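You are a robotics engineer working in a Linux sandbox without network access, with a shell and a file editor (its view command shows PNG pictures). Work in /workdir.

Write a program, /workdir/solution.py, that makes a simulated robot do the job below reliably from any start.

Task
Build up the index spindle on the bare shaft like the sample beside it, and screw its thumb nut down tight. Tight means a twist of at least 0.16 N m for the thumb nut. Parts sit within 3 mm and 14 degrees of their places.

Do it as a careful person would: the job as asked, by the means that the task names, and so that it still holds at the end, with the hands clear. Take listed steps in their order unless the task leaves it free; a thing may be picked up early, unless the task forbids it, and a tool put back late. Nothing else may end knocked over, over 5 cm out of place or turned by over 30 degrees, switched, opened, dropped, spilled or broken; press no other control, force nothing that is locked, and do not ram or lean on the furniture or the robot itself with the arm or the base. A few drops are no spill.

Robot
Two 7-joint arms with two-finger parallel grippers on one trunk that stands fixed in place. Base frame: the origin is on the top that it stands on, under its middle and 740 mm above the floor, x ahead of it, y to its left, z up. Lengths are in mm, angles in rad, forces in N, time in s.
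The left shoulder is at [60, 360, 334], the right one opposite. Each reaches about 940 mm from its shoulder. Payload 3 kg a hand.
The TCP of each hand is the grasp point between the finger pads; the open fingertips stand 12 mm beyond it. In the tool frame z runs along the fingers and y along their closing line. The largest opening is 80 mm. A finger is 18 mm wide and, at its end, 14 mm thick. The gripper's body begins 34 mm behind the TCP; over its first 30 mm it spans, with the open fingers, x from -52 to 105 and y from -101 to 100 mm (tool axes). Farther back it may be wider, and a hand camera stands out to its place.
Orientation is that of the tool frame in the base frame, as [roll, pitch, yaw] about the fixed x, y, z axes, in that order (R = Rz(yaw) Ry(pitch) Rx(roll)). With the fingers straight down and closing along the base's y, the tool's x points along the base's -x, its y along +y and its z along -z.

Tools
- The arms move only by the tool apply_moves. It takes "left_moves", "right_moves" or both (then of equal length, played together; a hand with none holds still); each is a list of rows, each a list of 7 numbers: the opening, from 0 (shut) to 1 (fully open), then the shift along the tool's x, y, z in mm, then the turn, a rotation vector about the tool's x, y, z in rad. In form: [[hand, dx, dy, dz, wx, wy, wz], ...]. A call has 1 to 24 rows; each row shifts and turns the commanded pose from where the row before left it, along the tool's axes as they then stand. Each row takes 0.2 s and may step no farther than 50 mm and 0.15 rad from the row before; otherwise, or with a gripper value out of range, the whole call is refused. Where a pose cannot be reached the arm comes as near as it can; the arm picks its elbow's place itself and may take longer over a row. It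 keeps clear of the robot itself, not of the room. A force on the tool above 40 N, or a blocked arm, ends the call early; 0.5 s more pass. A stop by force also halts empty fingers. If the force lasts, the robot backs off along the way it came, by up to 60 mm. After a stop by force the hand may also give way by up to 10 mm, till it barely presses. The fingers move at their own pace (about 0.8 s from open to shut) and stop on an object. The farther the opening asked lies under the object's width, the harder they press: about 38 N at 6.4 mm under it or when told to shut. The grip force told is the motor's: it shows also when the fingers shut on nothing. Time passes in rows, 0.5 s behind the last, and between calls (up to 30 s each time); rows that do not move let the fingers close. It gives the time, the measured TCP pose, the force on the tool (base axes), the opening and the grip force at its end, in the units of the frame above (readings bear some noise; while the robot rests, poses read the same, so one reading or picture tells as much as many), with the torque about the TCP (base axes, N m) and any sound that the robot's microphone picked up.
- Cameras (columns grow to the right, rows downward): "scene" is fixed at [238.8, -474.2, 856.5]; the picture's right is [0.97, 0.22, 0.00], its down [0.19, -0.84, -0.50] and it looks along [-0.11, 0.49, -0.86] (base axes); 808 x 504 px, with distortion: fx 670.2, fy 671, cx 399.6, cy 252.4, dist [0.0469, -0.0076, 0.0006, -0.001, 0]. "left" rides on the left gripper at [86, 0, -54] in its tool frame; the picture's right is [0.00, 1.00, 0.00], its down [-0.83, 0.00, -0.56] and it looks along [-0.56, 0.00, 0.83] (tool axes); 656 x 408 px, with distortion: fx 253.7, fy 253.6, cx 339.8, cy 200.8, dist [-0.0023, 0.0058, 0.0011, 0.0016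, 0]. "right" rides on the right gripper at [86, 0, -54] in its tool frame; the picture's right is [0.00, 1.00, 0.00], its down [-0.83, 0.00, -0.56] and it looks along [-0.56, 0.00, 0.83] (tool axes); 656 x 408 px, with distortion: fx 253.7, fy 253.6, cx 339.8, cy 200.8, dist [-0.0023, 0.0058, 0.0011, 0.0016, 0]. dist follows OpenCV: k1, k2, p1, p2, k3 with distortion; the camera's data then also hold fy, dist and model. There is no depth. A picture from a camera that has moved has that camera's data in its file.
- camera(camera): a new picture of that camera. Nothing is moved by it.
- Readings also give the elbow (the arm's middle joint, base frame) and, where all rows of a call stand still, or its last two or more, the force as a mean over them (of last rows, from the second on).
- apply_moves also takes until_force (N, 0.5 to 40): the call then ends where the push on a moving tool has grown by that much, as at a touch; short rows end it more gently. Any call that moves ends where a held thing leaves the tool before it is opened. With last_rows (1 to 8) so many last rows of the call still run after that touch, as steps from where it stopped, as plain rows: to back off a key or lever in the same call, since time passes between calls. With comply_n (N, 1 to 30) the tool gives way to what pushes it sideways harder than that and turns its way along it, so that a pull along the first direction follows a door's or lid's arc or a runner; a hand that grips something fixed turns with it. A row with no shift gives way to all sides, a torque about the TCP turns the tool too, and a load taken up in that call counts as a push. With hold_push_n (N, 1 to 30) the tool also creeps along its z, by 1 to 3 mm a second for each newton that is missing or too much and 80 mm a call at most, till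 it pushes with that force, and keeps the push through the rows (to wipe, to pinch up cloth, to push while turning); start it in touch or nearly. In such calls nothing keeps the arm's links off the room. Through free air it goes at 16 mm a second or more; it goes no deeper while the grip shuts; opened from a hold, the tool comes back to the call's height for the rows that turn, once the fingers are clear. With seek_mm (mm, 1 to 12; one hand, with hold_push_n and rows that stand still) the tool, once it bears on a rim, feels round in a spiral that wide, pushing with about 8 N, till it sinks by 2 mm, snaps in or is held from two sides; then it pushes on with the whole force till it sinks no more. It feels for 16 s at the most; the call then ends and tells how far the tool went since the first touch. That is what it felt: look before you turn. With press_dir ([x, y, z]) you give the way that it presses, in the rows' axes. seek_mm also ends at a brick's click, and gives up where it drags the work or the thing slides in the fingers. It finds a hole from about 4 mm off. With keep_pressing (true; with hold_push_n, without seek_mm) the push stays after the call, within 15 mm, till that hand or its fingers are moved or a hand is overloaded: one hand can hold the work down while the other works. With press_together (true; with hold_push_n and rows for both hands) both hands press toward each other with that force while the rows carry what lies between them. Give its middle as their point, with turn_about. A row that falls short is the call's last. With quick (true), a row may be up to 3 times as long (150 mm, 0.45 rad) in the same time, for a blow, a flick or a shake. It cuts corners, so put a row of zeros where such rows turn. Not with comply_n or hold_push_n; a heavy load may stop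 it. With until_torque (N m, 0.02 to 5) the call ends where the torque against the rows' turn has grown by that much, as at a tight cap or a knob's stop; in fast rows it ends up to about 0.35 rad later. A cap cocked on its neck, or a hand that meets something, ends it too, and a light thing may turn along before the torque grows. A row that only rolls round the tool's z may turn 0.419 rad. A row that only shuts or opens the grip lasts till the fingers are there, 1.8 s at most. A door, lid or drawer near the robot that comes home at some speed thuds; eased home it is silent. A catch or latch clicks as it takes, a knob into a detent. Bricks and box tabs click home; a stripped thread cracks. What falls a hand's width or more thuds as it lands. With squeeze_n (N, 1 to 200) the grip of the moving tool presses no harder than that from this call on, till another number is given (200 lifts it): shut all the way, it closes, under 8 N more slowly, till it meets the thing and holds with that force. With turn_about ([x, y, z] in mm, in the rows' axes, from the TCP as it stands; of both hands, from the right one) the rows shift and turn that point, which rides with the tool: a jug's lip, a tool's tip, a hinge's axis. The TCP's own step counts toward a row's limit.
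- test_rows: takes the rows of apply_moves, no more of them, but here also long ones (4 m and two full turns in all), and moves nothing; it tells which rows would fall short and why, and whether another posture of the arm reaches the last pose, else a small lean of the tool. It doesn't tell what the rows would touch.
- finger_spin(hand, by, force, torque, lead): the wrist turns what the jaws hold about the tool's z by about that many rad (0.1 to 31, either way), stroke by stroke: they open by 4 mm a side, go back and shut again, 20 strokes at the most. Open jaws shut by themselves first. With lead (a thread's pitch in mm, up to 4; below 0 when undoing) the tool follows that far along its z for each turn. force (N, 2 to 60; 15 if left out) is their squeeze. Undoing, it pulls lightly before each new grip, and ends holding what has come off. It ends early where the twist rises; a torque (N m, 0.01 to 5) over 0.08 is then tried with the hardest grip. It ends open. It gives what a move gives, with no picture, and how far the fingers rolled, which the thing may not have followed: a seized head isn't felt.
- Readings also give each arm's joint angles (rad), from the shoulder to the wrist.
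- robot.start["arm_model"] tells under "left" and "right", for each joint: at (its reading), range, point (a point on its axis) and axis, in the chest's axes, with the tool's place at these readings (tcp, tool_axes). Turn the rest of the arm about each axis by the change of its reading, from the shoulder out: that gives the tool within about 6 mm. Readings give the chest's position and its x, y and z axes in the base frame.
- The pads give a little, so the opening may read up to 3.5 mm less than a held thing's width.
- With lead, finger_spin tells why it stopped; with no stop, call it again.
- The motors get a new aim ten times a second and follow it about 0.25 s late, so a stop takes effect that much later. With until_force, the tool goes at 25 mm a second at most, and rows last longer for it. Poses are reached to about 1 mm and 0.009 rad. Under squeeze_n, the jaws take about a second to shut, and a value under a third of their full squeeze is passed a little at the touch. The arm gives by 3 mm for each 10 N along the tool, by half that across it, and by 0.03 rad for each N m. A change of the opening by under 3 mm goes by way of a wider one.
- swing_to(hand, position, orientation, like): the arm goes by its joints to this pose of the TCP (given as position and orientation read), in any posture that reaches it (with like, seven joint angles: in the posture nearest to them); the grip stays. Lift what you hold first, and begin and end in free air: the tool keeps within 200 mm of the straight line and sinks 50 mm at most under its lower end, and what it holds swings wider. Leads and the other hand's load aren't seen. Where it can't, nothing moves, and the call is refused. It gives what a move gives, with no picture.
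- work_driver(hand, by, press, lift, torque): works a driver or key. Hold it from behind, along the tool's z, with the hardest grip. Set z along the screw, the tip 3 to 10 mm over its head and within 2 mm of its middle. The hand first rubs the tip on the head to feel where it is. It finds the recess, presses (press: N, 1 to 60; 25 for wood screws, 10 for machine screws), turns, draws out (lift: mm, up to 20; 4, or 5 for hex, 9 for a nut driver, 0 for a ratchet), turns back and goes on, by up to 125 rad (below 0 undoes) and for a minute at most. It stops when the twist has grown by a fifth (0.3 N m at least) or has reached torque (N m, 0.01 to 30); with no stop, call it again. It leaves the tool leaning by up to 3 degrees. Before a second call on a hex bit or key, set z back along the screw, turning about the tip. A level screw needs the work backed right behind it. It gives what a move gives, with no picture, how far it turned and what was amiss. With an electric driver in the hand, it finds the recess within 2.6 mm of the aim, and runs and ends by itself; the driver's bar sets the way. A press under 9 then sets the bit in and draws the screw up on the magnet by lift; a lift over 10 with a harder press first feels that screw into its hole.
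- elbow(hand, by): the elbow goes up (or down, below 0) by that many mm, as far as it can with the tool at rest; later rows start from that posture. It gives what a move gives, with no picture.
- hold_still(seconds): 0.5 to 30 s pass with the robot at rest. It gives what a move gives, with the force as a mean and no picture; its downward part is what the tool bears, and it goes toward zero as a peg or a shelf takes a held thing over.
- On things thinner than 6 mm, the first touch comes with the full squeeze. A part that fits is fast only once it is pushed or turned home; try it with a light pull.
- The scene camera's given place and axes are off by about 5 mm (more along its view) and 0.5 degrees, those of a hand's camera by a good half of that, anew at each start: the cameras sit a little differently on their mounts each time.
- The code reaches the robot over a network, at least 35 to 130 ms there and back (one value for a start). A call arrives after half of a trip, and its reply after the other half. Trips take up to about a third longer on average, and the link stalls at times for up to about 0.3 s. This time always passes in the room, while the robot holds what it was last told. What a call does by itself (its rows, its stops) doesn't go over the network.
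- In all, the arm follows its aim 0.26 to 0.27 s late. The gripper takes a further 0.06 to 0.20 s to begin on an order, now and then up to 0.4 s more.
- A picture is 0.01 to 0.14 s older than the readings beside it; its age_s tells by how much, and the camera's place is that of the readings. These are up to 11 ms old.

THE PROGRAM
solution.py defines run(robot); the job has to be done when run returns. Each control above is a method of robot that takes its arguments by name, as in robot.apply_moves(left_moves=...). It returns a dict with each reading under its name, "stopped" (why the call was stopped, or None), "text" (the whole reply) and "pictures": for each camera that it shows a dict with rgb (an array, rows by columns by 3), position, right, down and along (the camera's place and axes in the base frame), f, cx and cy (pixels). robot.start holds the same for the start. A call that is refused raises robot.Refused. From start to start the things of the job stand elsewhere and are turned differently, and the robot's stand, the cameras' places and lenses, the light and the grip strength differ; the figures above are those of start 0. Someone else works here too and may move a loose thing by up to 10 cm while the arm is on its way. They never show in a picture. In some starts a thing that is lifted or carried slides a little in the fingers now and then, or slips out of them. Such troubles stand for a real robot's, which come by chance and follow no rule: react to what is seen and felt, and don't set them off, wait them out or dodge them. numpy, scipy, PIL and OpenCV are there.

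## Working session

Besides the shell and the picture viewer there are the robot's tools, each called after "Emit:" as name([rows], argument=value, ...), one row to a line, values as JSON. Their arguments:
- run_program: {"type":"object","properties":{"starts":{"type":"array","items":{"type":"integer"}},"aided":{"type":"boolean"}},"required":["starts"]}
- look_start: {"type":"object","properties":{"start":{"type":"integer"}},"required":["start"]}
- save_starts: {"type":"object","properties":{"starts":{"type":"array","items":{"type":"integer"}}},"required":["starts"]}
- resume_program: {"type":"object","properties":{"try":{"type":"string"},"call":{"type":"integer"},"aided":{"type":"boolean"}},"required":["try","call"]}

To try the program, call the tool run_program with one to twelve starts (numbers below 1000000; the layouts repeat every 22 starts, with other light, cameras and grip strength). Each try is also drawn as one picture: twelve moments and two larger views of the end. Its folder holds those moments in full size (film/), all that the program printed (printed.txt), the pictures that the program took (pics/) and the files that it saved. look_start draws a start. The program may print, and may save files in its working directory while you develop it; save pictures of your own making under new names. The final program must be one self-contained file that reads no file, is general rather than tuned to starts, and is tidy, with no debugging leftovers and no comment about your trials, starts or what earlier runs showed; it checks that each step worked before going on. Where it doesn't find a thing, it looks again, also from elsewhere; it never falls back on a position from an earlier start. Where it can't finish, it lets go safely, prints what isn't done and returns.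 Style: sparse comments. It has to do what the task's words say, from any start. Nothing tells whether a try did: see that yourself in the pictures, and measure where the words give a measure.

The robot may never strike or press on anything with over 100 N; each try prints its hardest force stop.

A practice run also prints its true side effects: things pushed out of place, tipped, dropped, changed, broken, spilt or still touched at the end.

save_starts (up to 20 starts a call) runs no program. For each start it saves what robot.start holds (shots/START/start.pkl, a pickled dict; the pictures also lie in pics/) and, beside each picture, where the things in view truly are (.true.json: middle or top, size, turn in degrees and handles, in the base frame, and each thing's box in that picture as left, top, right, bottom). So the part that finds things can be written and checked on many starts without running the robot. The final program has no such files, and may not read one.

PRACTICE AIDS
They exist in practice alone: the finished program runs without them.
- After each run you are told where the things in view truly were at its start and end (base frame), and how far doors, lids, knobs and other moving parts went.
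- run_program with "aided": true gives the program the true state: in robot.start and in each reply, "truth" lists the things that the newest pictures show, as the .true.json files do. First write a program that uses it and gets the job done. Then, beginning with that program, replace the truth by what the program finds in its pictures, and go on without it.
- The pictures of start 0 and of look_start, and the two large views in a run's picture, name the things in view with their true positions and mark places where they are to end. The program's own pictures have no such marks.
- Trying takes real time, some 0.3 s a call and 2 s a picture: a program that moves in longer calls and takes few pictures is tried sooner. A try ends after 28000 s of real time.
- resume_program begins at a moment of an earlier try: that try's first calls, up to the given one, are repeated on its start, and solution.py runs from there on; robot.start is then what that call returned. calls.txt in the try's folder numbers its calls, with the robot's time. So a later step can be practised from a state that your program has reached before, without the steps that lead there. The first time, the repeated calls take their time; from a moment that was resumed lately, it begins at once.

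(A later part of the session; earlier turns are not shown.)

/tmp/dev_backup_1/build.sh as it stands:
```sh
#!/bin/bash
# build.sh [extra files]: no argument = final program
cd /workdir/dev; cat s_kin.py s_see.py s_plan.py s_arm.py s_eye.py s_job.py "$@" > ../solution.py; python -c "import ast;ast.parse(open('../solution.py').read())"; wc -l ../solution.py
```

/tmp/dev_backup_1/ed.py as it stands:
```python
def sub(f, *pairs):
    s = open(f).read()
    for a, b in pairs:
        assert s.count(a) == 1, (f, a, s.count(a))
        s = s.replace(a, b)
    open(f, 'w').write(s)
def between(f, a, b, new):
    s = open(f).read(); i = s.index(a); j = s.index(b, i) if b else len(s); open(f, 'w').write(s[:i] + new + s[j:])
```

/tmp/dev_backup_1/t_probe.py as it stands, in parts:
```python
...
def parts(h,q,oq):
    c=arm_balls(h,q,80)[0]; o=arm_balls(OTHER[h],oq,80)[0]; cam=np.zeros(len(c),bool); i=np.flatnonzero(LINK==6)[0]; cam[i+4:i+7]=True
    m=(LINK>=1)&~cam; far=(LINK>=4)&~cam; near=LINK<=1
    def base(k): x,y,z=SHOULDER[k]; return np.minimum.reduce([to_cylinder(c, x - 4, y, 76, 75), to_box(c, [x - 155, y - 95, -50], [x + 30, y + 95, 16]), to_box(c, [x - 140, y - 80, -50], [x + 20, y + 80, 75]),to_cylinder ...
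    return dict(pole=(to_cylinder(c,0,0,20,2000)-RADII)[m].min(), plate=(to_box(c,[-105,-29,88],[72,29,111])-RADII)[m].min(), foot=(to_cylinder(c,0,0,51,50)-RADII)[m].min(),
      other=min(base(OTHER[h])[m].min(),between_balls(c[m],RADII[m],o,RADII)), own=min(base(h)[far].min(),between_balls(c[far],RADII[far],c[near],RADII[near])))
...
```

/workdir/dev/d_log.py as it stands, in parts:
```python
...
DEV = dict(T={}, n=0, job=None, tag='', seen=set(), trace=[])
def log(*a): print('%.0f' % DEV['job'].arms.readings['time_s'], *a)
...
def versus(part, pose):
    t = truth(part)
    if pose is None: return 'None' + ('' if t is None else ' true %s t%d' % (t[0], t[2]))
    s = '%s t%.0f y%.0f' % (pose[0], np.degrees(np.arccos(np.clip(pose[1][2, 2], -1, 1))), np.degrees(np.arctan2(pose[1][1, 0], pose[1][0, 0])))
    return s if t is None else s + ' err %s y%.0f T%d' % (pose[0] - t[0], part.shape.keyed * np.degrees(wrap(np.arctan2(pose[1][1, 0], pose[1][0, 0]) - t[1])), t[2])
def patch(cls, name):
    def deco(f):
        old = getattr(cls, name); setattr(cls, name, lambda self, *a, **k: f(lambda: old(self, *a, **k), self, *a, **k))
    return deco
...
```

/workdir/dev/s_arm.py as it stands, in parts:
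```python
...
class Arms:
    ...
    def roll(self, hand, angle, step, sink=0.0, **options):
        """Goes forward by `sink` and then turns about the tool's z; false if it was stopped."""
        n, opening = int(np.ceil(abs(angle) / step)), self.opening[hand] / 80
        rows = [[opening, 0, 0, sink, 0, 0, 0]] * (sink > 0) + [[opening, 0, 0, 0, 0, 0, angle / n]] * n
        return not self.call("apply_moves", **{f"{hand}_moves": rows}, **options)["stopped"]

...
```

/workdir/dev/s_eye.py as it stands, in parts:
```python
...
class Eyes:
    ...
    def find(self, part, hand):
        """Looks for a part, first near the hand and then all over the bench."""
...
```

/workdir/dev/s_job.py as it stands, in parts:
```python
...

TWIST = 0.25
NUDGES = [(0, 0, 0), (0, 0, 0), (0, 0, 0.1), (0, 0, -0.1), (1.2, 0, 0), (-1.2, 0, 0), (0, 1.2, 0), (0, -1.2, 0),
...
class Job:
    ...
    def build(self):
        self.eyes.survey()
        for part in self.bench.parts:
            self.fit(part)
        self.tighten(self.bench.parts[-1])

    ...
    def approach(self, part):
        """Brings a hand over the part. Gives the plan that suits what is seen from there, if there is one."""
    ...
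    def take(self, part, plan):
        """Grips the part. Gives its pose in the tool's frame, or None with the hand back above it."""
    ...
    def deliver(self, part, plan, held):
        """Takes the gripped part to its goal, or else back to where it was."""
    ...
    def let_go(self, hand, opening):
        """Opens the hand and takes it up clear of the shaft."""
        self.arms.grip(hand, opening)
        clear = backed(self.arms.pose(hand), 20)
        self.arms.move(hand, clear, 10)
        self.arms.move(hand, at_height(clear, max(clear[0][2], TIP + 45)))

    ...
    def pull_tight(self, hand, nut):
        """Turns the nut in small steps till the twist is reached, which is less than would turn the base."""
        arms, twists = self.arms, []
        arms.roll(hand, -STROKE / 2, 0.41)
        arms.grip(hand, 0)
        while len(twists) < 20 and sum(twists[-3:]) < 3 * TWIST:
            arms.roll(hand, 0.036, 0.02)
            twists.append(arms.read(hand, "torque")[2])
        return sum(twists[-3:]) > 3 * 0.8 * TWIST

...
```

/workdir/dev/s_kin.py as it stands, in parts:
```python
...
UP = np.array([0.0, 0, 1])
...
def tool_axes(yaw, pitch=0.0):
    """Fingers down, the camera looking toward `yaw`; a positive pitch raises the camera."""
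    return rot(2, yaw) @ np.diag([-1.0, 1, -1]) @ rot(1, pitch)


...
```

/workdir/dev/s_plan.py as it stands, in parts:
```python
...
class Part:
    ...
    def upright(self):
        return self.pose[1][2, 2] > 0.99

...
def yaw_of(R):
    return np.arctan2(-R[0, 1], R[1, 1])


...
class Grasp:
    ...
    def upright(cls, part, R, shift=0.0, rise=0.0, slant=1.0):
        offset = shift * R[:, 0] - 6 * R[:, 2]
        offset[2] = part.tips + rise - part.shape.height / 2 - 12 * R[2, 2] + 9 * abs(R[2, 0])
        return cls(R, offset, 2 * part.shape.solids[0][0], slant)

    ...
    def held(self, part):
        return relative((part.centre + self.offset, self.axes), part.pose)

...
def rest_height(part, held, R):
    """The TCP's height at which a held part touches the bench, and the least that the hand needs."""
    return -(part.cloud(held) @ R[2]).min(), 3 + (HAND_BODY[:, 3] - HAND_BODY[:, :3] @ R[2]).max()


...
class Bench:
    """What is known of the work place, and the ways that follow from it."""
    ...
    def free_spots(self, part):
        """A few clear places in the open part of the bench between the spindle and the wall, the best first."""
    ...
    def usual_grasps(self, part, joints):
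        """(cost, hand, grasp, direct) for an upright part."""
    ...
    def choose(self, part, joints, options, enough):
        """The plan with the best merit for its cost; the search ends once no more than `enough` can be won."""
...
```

```bash
cd /workdir/dev; cat > /tmp/e.py <<'EOF'
import sys; sys.path.insert(0,'/workdir/dev')
from ed import *
sub('s_job.py',('''        """Turns the nut in small steps till the twist is reached, which is less than would turn the base."""
''','''        """Turns the nut in small steps till the twist is reached, pressing down so that the base stays put."""
'''),
('''            arms.roll(hand, 0.036, 0.02)
''','''            arms.roll(hand, 0.036, 0.02, sink=0 if twists else 2.5)
'''),('TWIST = 0.25','TWIST = 0.23'),('3 * 0.8 * TWIST','3 * 0.87 * TWIST'))
EOF
python /tmp/e.py
cat > e13.py <<'EOF'


# dev: tip every part before fitting it
def sabotage(job, part, flip):
    global righting
    b = job.bench; keep = righting; righting = lambda part, held: (1.5, 0.0)
    def plan(part, joints):
        opts = [(c, h, g, d) for c, h, g, d in b.usual_grasps(part, joints) if not d and abs(np.arcsin(g.axes[2, 0]) - (-0.45 if flip else 0)) < .01]
        if flip: opts = [(c, h, Grasp.upright(part, tool_axes(yaw_of(g.axes), -0.6)), d) for c, h, g, d in opts]
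        ends = Bench.endings
        b.endings = lambda part, grasp, direct: [[(s + z * UP, tool_axes(yaw_of(grasp.axes) + t, 1.5)) for z in (150, max(rest_height(part, grasp.held(part), tool_axes(0, 1.5))))] for s in b.free_spots(part) for t in (0, .7, -.7, 1.4, -1.4, 2.1, -2.1, 2.8, -2.8)]
        return b.choose(part, joints, opts, 6)
    b.plan = plan
    try:
        for _ in range(3):
            if part.pose is None: job.eyes.find(part, job.arms.hand)
            if not part.upright: break
            p = job.approach(part); held = p and job.take(part, p)
            if held:
                righting = keep
                try: job.deliver(part, p, held)
                except Slipped: job.let_go(p.hand, p.grasp.opening); part.pose = None
                break
    except Stuck as e: log('sabotage stuck', e)
    finally:
        righting = keep; del b.plan; b.__dict__.pop('endings', None); part.failed, part.doubted, part.set_downs = (), False, 0
    log('SABOTAGED', part.name, 'flip' if flip else 'side', versus(part, part.pose))
@patch(Job, 'fit')
def _(go, self, part):
    DEV['tag'] = part.name.split()[-1]
    k = int(self.arms.robot.start['left_position'][0] * 10) + self.bench.parts.index(part)
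    sabotage(self, part, part.name in ('disc', 'flag') and k % 4 > 0 or part.name == 'thumb nut' and k % 2 == 0); go()
@patch(Bench, 'plan')
def _(go, self, part, joints):
    p = go()
    if p and not part.upright: log(' plan', part.name, p.hand, 'm%.0f' % p.merit, 'pitch %.2f -> %.2f left %.2f' % (np.arcsin(p.grasp.axes[2, 0]), *righting(part, p.grasp.held(part))), 'z', p.down[0])
    return p
EOF
./build.sh d_log.py e13.py
```

```text
1766 ../solution.py
```

Emit:
run_program(starts=[9,11,12,13], aided=true)

```text
start 9: the program ran to its end; ended at 829 s after 461 calls; force stops 0; side effects: none; picture: runs/027_start9/film.png
truly, at the start (base frame, mm): toothed pulley middle [128.0, 197.0, 10.0], turned -130.0 degrees; slotted disc middle [104.0, -209.0, 7.0], turned -14.0 degrees; shaft spacer middle [245.0, 150.0, 7.0], turned 57.0 degrees; sensor flag middle [266.0, 39.0, 7.0], turned -89.0 degrees; thumb nut middle [302.0, -20.0, 7.0], turned -113.0 degrees; spindle base middle [155.0, 0.0, 56.0], turned -90.0 degrees
truly, at the end (base frame, mm): toothed pulley middle [155.0, -1.0, 46.0], turned 90.0 degrees; slotted disc middle [155.0, -1.0, 63.0], turned -90.0 degrees; shaft spacer middle [155.0, -1.0, 77.0], turned 19.0 degrees; sensor flag middle [163.0, -1.0, 90.0], turned -91.0 degrees; thumb nut middle [155.0, -1.0, 105.0], turned -27.0 degrees; spindle base middle [155.0, -1.0, 56.0], turned -90.0 degrees
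48 survey [154.9  -0.1] 180.0 [254.9 259.9] 446.0 pdsft missing []
108  moved pulley [ 190.7 -105.3   50.7] [ 215.1 -146.5   -0. ] t0 y75 err [  0.1   0.5 -10. ] y-180 T180
108 SABOTAGED pulley side [ 215.1 -146.5   -0. ] t0 y75 err [  0.1   0.5 -10. ] y-180 T180
256  slid [ 5.7  0.  -0.8] [ 296.6 -163.4  162. ] t127 y-10 err [ 5.6 -0.4  9. ] y-152 T120
267  moved disc [ 298.4 -163.6   62.8] [ 300.2 -165.1    0. ] t0 y-147 err [ 0.2 -0.1  0. ] y-1 T0
267 SABOTAGED disc flip [ 300.2 -165.1    0. ] t0 y-147 err [ 0.2 -0.1  0. ] y-1 T0
351  RULED OUT spacer approach 1400 None
396  moved spacer [ 195.8 -106.5   49.9] [ 213.8 -155.1    0. ] t0 y-160 err [-0.2 -0.1  0. ] y-0 T0
396 SABOTAGED spacer side [ 213.8 -155.1    0. ] t0 y-160 err [-0.2 -0.1  0. ] y-0 T0
469  thread spacer True tries 2
483  RULED OUT flag take 1407 None
494  RULED OUT flag approach 1400 None
542  RULED OUT flag approach 1400 None
542 SABOTAGED flag flip [258.3  39.8  -0. ] t0 y-179 err [ 0.3  0.9 -0. ] y0 T0
590  FIND thumb nut 2 views [301.7 -20.3  -0. ] t0 y179 err [-0.3 -0.3 -0. ] y0 T0
590 sabotage stuck the thumb nut lies where neither hand can take it
590 SABOTAGED thumb nut flip [301.7 -20.3  -0. ] t0 y179 err [-0.3 -0.3 -0. ] y0 T0
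794  spin left True 16 strokes 0.01
820  twists True [0.08, 0.04, 0.1, 0.13, 0.14, 0.19, 0.22, 0.17, 0.21, 0.28, 0.26] grip 23.8
824 TIGHT [154.9  -0.5  97.2] t0 y-180 err [-0.1  0.5 -0.8] y-0 T0
The spindle is built and its thumb nut is tight.

start 11: the program ran to its end; ended at 1074 s after 632 calls; force stops 1, the hardest at 40 N; side effects: none; picture: runs/027_start11/film.png
truly, at the start (base frame, mm): toothed pulley middle [199.0, -199.0, 10.0], turned -154.0 degrees; slotted disc middle [312.0, 61.0, 7.0], turned -99.0 degrees; shaft spacer middle [295.0, -28.0, 7.0], turned -82.0 degrees; sensor flag middle [151.0, 215.0, 7.0], turned 14.0 degrees; thumb nut middle [253.0, -221.0, 7.0], turned -179.0 degrees; spindle base middle [155.0, 0.0, 56.0], turned -90.0 degrees
truly, at the end (base frame, mm): toothed pulley middle [155.0, 0.0, 46.0], turned 88.0 degrees; slotted disc middle [155.0, 0.0, 63.0], turned -90.0 degrees; shaft spacer middle [155.0, 0.0, 77.0], turned -81.0 degrees; sensor flag middle [313.0, -2.0, 7.0], turned 90.0 degrees; thumb nut middle [253.0, -221.0, 7.0], turned -179.0 degrees; spindle base middle [155.0, 0.0, 56.0], turned -90.0 degrees
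7.2]
498  plan flag left m20 pitch -0.05 -> 1.50 left 1.59 z [300.6   0.   15.1]
538  set down flag [307.5  -1.4  13.8] t180 y179 err [-8.5  0.6  6.8] y179 T180
538  plan flag left m20 pitch 0.08 -> 1.50 left 1.72 z [300.6   0.   15.8]
555  moved flag [307.5  -1.4  13.8] [283.1 -55.1  13.8] t180 y176 err [-8.9  0.9  6.8] y180 T180
555  plan flag left m20 pitch -0.00 -> 1.50 left 1.64 z [300.6   0.   14.1]
599  set down flag [305.1  -1.1  13.8] t180 y176 err [-7.9  0.9  6.8] y179 T180
599  plan flag left m20 pitch 0.10 -> 1.50 left 1.75 z [300.6   0.   15.2]
638  set down flag [304.1  -0.6  13.8] t180 y176 err [-7.9  0.4  6.8] y180 T180
638  plan flag left m20 pitch 0.13 -> 1.50 left 1.77 z [300.6   0.   15.5]
681  set down flag [305.9   0.2  13.8] t180 y176 err [-8.1  0.2  6.8] y180 T180
681  plan flag left m20 pitch -0.03 -> 1.50 left 1.61 z [300.6   0.   14.5]
721  set down flag [303.9  -0.5  13.8] t180 y176 err [-8.1  0.5  6.8] y180 T180
721  plan flag left m20 pitch 0.05 -> 1.50 left 1.69 z [300.6   0.   14.5]
762  set down flag [304.1  -1.3  13.8] t180 y176 err [-7.9 -0.3  6.8] y180 T180
762  plan flag left m20 pitch 0.01 -> 1.50 left 1.65 z [300.6   0.   14.2]
801  set down flag [303.   -1.   13.8] t180 y177 err [-8.  -0.   6.8] y179 T180
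801  plan flag left m20 pitch 0.18 -> 1.50 left 1.83 z [300.6   0.   15.5]
840  set down flag [306.2   0.1  13.8] t180 y177 err [-7.8  0.1  6.8] y179 T180
840  plan flag left m20 pitch -0.03 -> 1.50 left 1.61 z [300.6   0.   15.1]
877  set down flag [304.6   0.1  13.8] t180 y177 err [-8.4  0.1  6.8] y179 T180
877  plan flag left m20 pitch -0.05 -> 1.50 left 1.59 z [300.6   0.   14.6]
913  set down flag [304.7   0.3  13.8] t180 y178 err [-8.3  0.3  6.8] y180 T180
913  plan flag left m20 pitch 0.10 -> 1.50 left 1.75 z [300.6   0.   14.9]
953  set down flag [304.   -0.8  13.8] t180 y176 err [-8.   0.2  6.8] y179 T180
953  plan flag left m20 pitch 0.08 -> 1.50 left 1.72 z [300.6   0.   16.2]
989  set down flag [303.7  -0.5  13.8] t180 y177 err [-8.3  0.5  6.8] y180 T180
989  plan flag left m20 pitch 0.10 -> 1.50 left 1.74 z [300.6   0.   15.9]
1030  set down flag [306.8  -2.2  13.8] t180 y179 err [-8.2 -0.2  6.8] y180 T180
1030  plan flag left m20 pitch 0.08 -> 1.50 left 1.73 z [300.6   0.   16.2]
1068  set down flag [304.7  -2.1  13.8] t180 y179 err [-8.3 -0.1  6.8] y179 T180
Stopped: the flag didn't get onto the shaft.
Not done: the flag isn't on the shaft, the thumb nut isn't on the shaft, the thumb nut isn't tight.

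start 12: the program ran to its end; ended at 1274 s after 718 calls; force stops 0; side effects: none; picture: runs/027_start12/film.png
truly, at the start (base frame, mm): toothed pulley middle [257.0, -207.0, 10.0], turned 112.0 degrees; slotted disc middle [85.0, -165.0, 7.0], turned 96.0 degrees; shaft spacer middle [285.0, 70.0, 7.0], turned -6.0 degrees; sensor flag middle [109.0, 126.0, 7.0], turned -162.0 degrees; thumb nut middle [250.0, 17.0, 7.0], turned -42.0 degrees; spindle base middle [155.0, 0.0, 56.0], turned -90.0 degrees
truly, at the end (base frame, mm): toothed pulley middle [155.0, 0.0, 46.0], turned -89.0 degrees; slotted disc middle [155.0, 0.0, 63.0], turned -88.0 degrees; shaft spacer middle [155.0, 0.0, 77.0], turned 131.0 degrees; sensor flag middle [305.0, -79.0, 7.0], turned -117.0 degrees; thumb nut middle [250.0, 17.0, 7.0], turned -42.0 degrees; spindle base middle [155.0, 0.0, 56.0], turned -90.0 degrees
AILED left [0.59, 1.21, 1.11, 1.27, -0.98, 2.35, -0.35] [1.74, -0.01, -0.7, 2.57, -0.01, 0.61, -2.95]
785  RULED OUT flag approach 1387 None
785  plan flag left m20 pitch 0.01 -> 1.50 left 1.65 z [320.6 -80.   15.2]
836  set down flag [318.  -78.8  13.8] t180 y-50 err [ 5.  -5.8  6.8] y180 T180
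836  plan flag left m20 pitch 0.07 -> 1.50 left 1.71 z [320.6 -80.   17.6]
878  set down flag [316.8 -77.7  13.8] t180 y-51 err [ 4.8 -6.7  6.8] y179 T180
878  NO PLAN [316.8 -77.7  13.8] t180 y-51 err [ 4.8 -6.7  6.8] y179 T180
886  FIND flag 1 views [317.7 -78.5  17.4] t157 y-50 err [ 5.7 -7.5 10.4] y180 T180
886  plan flag left m17 pitch 0.28 -> 1.50 left 1.51 z [320.6 -80.   16.3]
898  plan flag left m20 pitch -0.04 -> 1.50 left 1.60 z [320.6 -80.   14.4]
940  set down flag [318.7 -76.5  13.8] t180 y-52 err [ 4.7 -6.5  6.8] y180 T180
940  plan flag left m20 pitch 0.03 -> 1.50 left 1.67 z [320.6 -80.   14.4]
957  moved flag [318.7 -76.5  13.8] [250.6 -81.7  13.8] t180 y-55 err [ 4.6 -5.7  6.8] y-180 T180
957  plan flag left m20 pitch 0.00 -> 1.50 left 1.64 z [320.6 -80.   17. ]
997  set down flag [318.3 -76.1  13.8] t180 y-55 err [ 4.3 -7.1  6.8] y180 T180
997  plan flag left m20 pitch 0.12 -> 1.50 left 1.76 z [320.6 -80.   15.3]
1041  set down flag [317.  -76.   13.8] t180 y-56 err [ 5.  -6.   6.8] y-180 T180
1041  plan flag left m20 pitch 0.00 -> 1.50 left 1.64 z [320.6 -80.   14. ]
1086  set down flag [317.7 -76.8  13.8] t180 y-56 err [ 4.7 -6.8  6.8] y-180 T180
1086  plan flag left m20 pitch 0.05 -> 1.50 left 1.69 z [320.6 -80.   16.1]
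1109  SLIPPED at [317.5 -79.6 167.6] 0.0
1116  FIND flag 1 views [315.6 -76.3  17.5] t156 y-32 err [ 7.6 -6.3 10.5] y-179 T180
1116  plan flag left m19 pitch 0.21 -> 1.50 left 1.44 z [320.6 -80.   20.4]
1129  plan flag left m20 pitch -0.01 -> 1.50 left 1.63 z [320.6 -80.   14.4]
1166  set down flag [315.5 -77.   13.8] t180 y-33 err [ 6.5 -4.   6.8] y-180 T180
1166  plan flag left m20 pitch -0.18 -> 1.50 left 1.46 z [320.6 -80.   15.9]
1210  set down flag [316.  -77.8  13.8] t180 y-26 err [ 7.  -3.8  6.8] y-180 T180
1210  plan flag left m20 pitch 0.00 -> 1.50 left 1.64 z [320.6 -80.   15.3]
1246  set down flag [316.9 -77.8  13.8] t180 y-25 err [ 7.9 -3.8  6.8] y180 T180
1246  plan flag left m20 pitch -0.05 -> 1.50 left 1.59 z [320.6 -80.   14.6]
1265  SLIPPED at [322.5 -79.5  63.8] 0.0
Stopped: the flag didn't get onto the shaft.
Not done: the flag isn't on the shaft, the thumb nut isn't on the shaft, the thumb nut isn't tight.

start 13: the program ran to its end; ended at 1209 s after 700 calls; force stops 0; side effects: none; picture: runs/027_start13/film.png
truly, at the start (base frame, mm): toothed pulley middle [58.0, -102.0, 10.0], turned -99.0 degrees; slotted disc middle [201.0, -258.0, 7.0], turned 110.0 degrees; shaft spacer middle [177.0, -93.0, 7.0], turned -52.0 degrees; sensor flag middle [180.0, 139.0, 7.0], turned 11.0 degrees; thumb nut middle [275.0, 60.0, 7.0], turned 14.0 degrees; spindle base middle [155.0, 0.0, 56.0], turned -90.0 degrees
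truly, at the end (base frame, mm): toothed pulley middle [155.0, 0.0, 46.0], turned 88.0 degrees; slotted disc middle [155.0, 0.0, 63.0], turned -90.0 degrees; shaft spacer middle [155.0, 0.0, 77.0], turned 65.0 degrees; sensor flag middle [307.0, -68.0, 7.0], turned 41.0 degrees; thumb nut middle [275.0, 60.0, 7.0], turned 14.0 degrees; spindle base middle [155.0, 0.0, 56.0], turned -90.0 degrees
180 T180
620  plan flag left m20 pitch -0.09 -> 1.50 left 1.55 z [300.5 -60.   15.9]
660  set down flag [301.8 -62.3  13.8] t180 y130 err [-5.2  5.7  6.8] y179 T180
660  plan flag left m20 pitch 0.01 -> 1.50 left 1.65 z [300.5 -60.   14.2]
700  set down flag [303.7 -62.1  13.8] t180 y131 err [-5.3  5.9  6.8] y180 T180
700  plan flag left m20 pitch -0.02 -> 1.50 left 1.62 z [300.5 -60.   15.3]
738  set down flag [303.2 -62.8  13.8] t180 y127 err [-4.8  6.2  6.8] y-180 T180
738  plan flag left m20 pitch 0.01 -> 1.50 left 1.65 z [300.5 -60.   16.4]
780  set down flag [303.3 -60.6  13.8] t180 y128 err [-4.7  6.4  6.8] y180 T180
780  plan flag left m20 pitch -0.12 -> 1.50 left 1.52 z [300.5 -60.   15.4]
822  set down flag [302.3 -64.4  13.8] t180 y128 err [-4.7  5.6  6.8] y179 T180
822  plan flag left m20 pitch -0.03 -> 1.50 left 1.61 z [300.5 -60.   15.7]
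862  set down flag [302.9 -64.2  13.8] t180 y128 err [-5.1  6.8  6.8] y180 T180
862  plan flag left m20 pitch -0.01 -> 1.50 left 1.63 z [300.5 -60.   15.3]
898  set down flag [304.  -59.9  13.8] t180 y128 err [-5.   6.1  6.8] y180 T180
898  plan flag left m20 pitch -0.06 -> 1.50 left 1.58 z [300.5 -60.   14.9]
934  set down flag [303.1 -62.6  13.8] t180 y127 err [-4.9  6.4  6.8] y179 T180
934  plan flag left m20 pitch 0.05 -> 1.50 left 1.69 z [300.5 -60.   18. ]
971  set down flag [300.6 -62.6  13.8] t180 y127 err [-5.4  6.4  6.8] y179 T180
971  plan flag left m20 pitch -0.07 -> 1.50 left 1.57 z [300.5 -60.   15.8]
1009  set down flag [303.  -64.5  13.8] t180 y127 err [-5.   6.5  6.8] y179 T180
1009  plan flag left m20 pitch -0.06 -> 1.50 left 1.58 z [300.5 -60.   16.5]
1052  set down flag [300.6 -61.8  13.8] t180 y131 err [-5.4  6.2  6.8] y179 T180
1052  plan flag left m20 pitch 0.06 -> 1.50 left 1.70 z [300.5 -60.   15. ]
1090  set down flag [302.7 -61.   13.8] t180 y132 err [-5.3  6.   6.8] y180 T180
1090  plan flag left m20 pitch -0.00 -> 1.50 left 1.64 z [300.5 -60.   15.6]
1127  set down flag [301.4 -66.7  13.8] t180 y132 err [-5.6  6.3  6.8] y180 T180
1127  plan flag left m20 pitch 0.09 -> 1.50 left 1.73 z [300.5 -60.   14.8]
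1164  set down flag [302.6 -65.7  13.8] t180 y131 err [-5.4  5.3  6.8] y179 T180
1164  plan flag left m20 pitch 0.07 -> 1.50 left 1.71 z [300.5 -60.   16. ]
1204  set down flag [302.  -62.1  13.8] t180 y130 err [-5.   5.9  6.8] y179 T180
Stopped: the flag didn't get onto the shaft.
Not done: the flag isn't on the shaft, the thumb nut isn't on the shaft, the thumb nut isn't tight.
```

```bash
cd /workdir/runs; for s in 11 12 13; do echo "== $s"; head -22 027_start$s/printed.txt | cut -c1-140; done; grep -B3 -A3 "40 N\|force" 027_start11/trace.txt | cut -c1-200 | head -20
```

```text
== 11
49 survey [154.9  -0.1] 180.0 [254.6 260. ] 446.0 pdsft missing []
157  moved pulley [ 338.3 -189.2   63.1] [ 308. -174.    0.] t0 y-3 err [  0.  -0. -10.] y-179 T180
157 SABOTAGED pulley side [ 308. -174.    0.] t0 y-3 err [  0.  -0. -10.] y-179 T180
214  moved thumb nut [ 252.7 -220.3    0. ] [ 252.8 -210.2    0. ] t0 y19 err [-0.2 10.8  0. ] y-0 T0
236  slid [ 5.6  0.  -1. ] [ 337.8 -120.2  163.5] t127 y90 err [ 5.8 -0.2  9.5] y-178 T120
245  moved disc [ 337.  -124.1   97.1] [ 399.5 -123.8   -0. ] t0 y88 err [ 0.5  0.2 -0. ] y-0 T0
245 SABOTAGED disc flip [ 399.5 -123.8   -0. ] t0 y88 err [ 0.5  0.2 -0. ] y-0 T0
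355  RULED OUT spacer deliver 1442 None
365 SABOTAGED spacer side [295. -26.   0.] t0 y97 err [ 0. -0.  0.] y-0 T0
458  set down flag None true [323. -76.   7.] t180
458 SABOTAGED flag side None true [323. -76.   7.] t180
464  FIND flag 1 views [314.1 -76.4  17.1] t160 y180 err [-8.9 -0.4 10.1] y-179 T180
464  plan flag left m20 pitch -0.27 -> 1.50 left 1.72 z [300.6   0.   17.2]
498  plan flag left m20 pitch -0.05 -> 1.50 left 1.59 z [300.6   0.   15.1]
538  set down flag [307.5  -1.4  13.8] t180 y179 err [-8.5  0.6  6.8] y179 T180
538  plan flag left m20 pitch 0.08 -> 1.50 left 1.72 z [300.6   0.   15.8]
555  moved flag [307.5  -1.4  13.8] [283.1 -55.1  13.8] t180 y176 err [-8.9  0.9  6.8] y180 T180
555  plan flag left m20 pitch -0.00 -> 1.50 left 1.64 z [300.6   0.   14.1]
599  set down flag [305.1  -1.1  13.8] t180 y176 err [-7.9  0.9  6.8] y179 T180
599  plan flag left m20 pitch 0.10 -> 1.50 left 1.75 z [300.6   0.   15.2]
638  set down flag [304.1  -0.6  13.8] t180 y176 err [-7.9  0.4  6.8] y180 T180
638  plan flag left m20 pitch 0.13 -> 1.50 left 1.77 z [300.6   0.   15.5]
== 12
48 survey [154.9  -0. ] 180.0 [254.8 259.8] 446.0 pdsft missing []
129  SLIPPED at [ 281.8 -138.7  148.7] 0.1
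133 SABOTAGED pulley side None true [321. -86.  19.] t90
136  FIND pulley 1 views [330.9 -88.9  19.2] t89 y72 err [ 9.9 -2.9  0.2] y-94 T90
136  plan pulley left m6 pitch -0.02 -> 1.03 left 0.50 z [320.4 -80.   23.7]
146  RULED OUT pulley approach 1393 None
152  FIND pulley 1 views [311.9 -84.2  19.1] t89 y78 err [-9.1  1.8  0.1] y-88 T90
152  plan pulley right m6 pitch -0.04 -> 1.04 left 0.50 z [320.4 -80.   24.6]
184  RULED OUT pulley approach 1393 None
190  FIND pulley 1 views [330.  -88.7  19.1] t88 y-98 err [ 9.  -2.7  0.1] y96 T90
190  plan pulley left m20 pitch -0.37 -> 0.80 left 0.36 z [320.4 -80.   20. ]
228  RULED OUT pulley approach 1393 None
238  FIND pulley 1 views [312.  -84.3  19.1] t89 y75 err [-9.   1.7  0.1] y-91 T90
238  plan pulley left m6 pitch -0.07 -> 0.99 left 0.50 z [320.4 -80.   20.9]
248  moved pulley [312.  -84.3  19.1] [ 120.1 -303.8    6. ] t18 y178 err [-200.9 -217.8  -13. ] y12 T90
248  NO PLAN [ 120.1 -303.8    6. ] t18 y178 err [-200.9 -217.8  -13. ] y12 T90
258  FIND pulley 1 views [330.  -88.5  19.1] t86 y54 err [ 9.  -2.5  0.1] y-112 T90
258  plan pulley left m19 pitch -0.12 -> 0.87 left 0.50 z [320.4 -80.   23.3]
268  RULED OUT pulley approach 1393 None
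276  FIND pulley 1 views [330.5 -88.7  19.2] t88 y60 err [ 9.5 -2.7  0.2] y-106 T90
276  plan pulley right m6 pitch -0.01 -> 1.03 left 0.50 z [320.4 -80.   23.9]
309  RULED OUT pulley approach 1393 None
== 13
52 survey [154.8   0. ] 180.0 [254.7 260.1] 446.0 pdsft missing []
148  moved pulley [300.1  -1.4  53.8] [302.  -41.7   0. ] t0 y32 err [  0.    0.3 -10. ] y-178 T180
148 SABOTAGED pulley side [302.  -41.7   0. ] t0 y32 err [  0.    0.3 -10. ] y-178 T180
191  thread pulley True tries 2
225  slid [ 5.4  0.1 -0.9] [300.9  -3.2 162.3] t127 y-8 err [-0.1  5.8  9.3] y-152 T120
235  moved disc [298.9  -3.   63.6] [283.2  -3.5  13.8] t180 y32 err [0.2 0.5 6.8] y180 T180
235  set down disc [283.2  -3.5  13.8] t180 y32 err [0.2 0.5 6.8] y180 T180
235 SABOTAGED disc flip [283.2  -3.5  13.8] t180 y32 err [0.2 0.5 6.8] y180 T180
235  plan disc left m6 pitch -0.56 -> 1.50 left 1.08 z [320.5   0.   53.2]
256  RULED OUT disc approach 1393 None
267  FIND disc 1 views [283.3  -3.6  13.8] t180 y32 err [0.3 0.4 6.8] y180 T180
267  plan disc right m6 pitch -0.58 -> 1.50 left 1.06 z [ 300.5 -120.    53.2]
334  moved disc [ 301.3 -128.3   51. ] [ 308.3 -104.1    0. ] t0 y-12 err [-0.7 -0.1  0. ] y-0 T0
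334  set down disc [ 308.3 -104.1    0. ] t0 y-12 err [-0.7 -0.1  0. ] y-0 T0
440  moved spacer [300.   -4.2  49.8] [300.4 -54.4   0. ] t0 y-157 err [-0.6  0.6  0. ] y-0 T0
440 SABOTAGED spacer side [300.4 -54.4   0. ] t0 y-157 err [-0.6  0.6  0. ] y-0 T0
552  moved flag [ 319.8 -136.2   49.9] [320.5 -84.5  13.8] t180 y132 err [-5.5  5.5  6.8] y-180 T180
552  set down flag [320.5 -84.5  13.8] t180 y132 err [-5.5  5.5  6.8] y-180 T180
552 SABOTAGED flag side [320.5 -84.5  13.8] t180 y132 err [-5.5  5.5  6.8] y-180 T180
552  plan flag left m20 pitch 0.00 -> 1.50 left 1.64 z [300.5 -60.   14.9]
620  set down flag [304.2 -63.1  13.8] t180 y132 err [-5.8  5.9  6.8] y180 T180
620  plan flag left m20 pitch -0.09 -> 1.50 left 1.55 z [300.5 -60.   15.9]
144.7 look 16 deliver left [ 320.7 -181.6  150.4]
144.7   in hand [ 339.2 -184.7  148.9] t86 y-107 err [ 9.2 -1.7 -1.1] y81 T86
144.7 apply_moves stopped: stopped in row 5 (left hand): the arm was blocked (forearm on something outside); the commanded pose is now the measured one sound: None
148.7    carry False {'until_force': 10} [ 319.5 -182.8   80. ] short [-1.  -2.8 14.8] F [ 0.1 -0.7  0. ] [-0.02, 0.0, 0.0]
148.7 apply_moves stopped: stopped in row 19 (left hand): the arm was blocked (forearm on something outside); the commanded pose is now the measured one sound: None
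153.0    carry False {'until_force': 4} [ 319.8 -186.    64.5] short [-0.7 -6.  12.8] F [-0.8  0.4  0.1] [0.02, 0.02, -0.03]
157.2 look 17 set_down left [ 271.5 -177.    67.2]
157.2    rec pulley 1.09 [ 308. -174.    0.] t0 y-3 err [  0.  -0. -10.] y-179 T180
157.2    rec pulley 0.50 [ 425.6 -495.9   10.9] t35 y152 err [ 117.6 -321.9    0.9] y-24 T180
--
190.0 look 20 deliver left [156.8   0.5 144.8]
190.0   in hand [157.    0.7 127. ] t0 y178 err [ -0.   -0.3 -10. ] y-179 T180
190.0   spindle True 3 [155.15, 0.18] 179.5 [155.0, 0.0, 56.0] -90.0
197.2    carry True {'until_force': 8} [154.5   0.1 105.8] short [-0.5  0.1 -0. ] F [0.5 0.  0. ] [0.01, -0.01, 0.02]
199.8    carry True {'until_force': 10} [154.4   0.1  83.3] short [-0.1  0.   0.3] F [3.1 0.9 0.2] [-0.01, 0.0, -0.02]
204.8 look 21 inspect left [152.8  -0.3 158. ]
204.8   spindle True 3 [155.35, 0.09] 179.5 [155.0, 0.0, 56.0] -90.0
204.8   on shaft pulley True [155.3   0.1  35. ] t0 y-135 err [  0.3   0.1 -11. ] y-133 T180 0.77
--
235.7 look 24 deliver left [ 320.5 -120.1  151. ]
```

```bash
cd /workdir/dev; ls; wc -l s_*.py d_log.py e13.py; cat build.sh
```

```text
build.sh
crop.py
d_job.py
d_log.py
e1.py
e10.py
e11.py
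e12.py
e13.py
e2.py
e3.py
e4.py
e5.py
e6.py
e7.py
e8.py
e9.py
ed.py
kin0.py
kin1.py
lay.py
mont.py
old
ov.py
s_arm.py
s_eye.py
s_job.py
s_kin.py
s_plan.py
s_reach.py
s_see.py
t_hard.py
t_p2.py
t_path.py
t_plan.py
t_probe.py
t_probe2.py
t_probe3.py
t_probe4.py
t_probe5.py
t_probe6.py
t_reach.py
t_ref.py
t_sp.py
t_t2.py
t_t3.py
t_tight.py
t_tq.py
v1.py
v10.py
v11.py
v12.py
v13.py
v14.py
v15.py
v16.py
v17.py
v2.py
v3.py
v4.py
v5.py
v6.py
v7.py
v8.py
v9.py
v_cal.py
v_cal2.py
v_cal3.py
vlib.py
vn.py
vt.py
x2.py
xlib.py
  106 s_arm.py
  199 s_eye.py
  244 s_job.py
  288 s_kin.py
  409 s_plan.py
   25 s_reach.py
  325 s_see.py
  158 d_log.py
   37 e13.py
 1791 total
#!/bin/bash
# build.sh [extra files]: no argument = final program
cd /workdir/dev; cat s_kin.py s_see.py s_plan.py s_arm.py s_eye.py s_job.py "$@" > ../solution.py; python -c "import ast;ast.parse(open('../solution.py').read())"; wc -l ../solution.py
```

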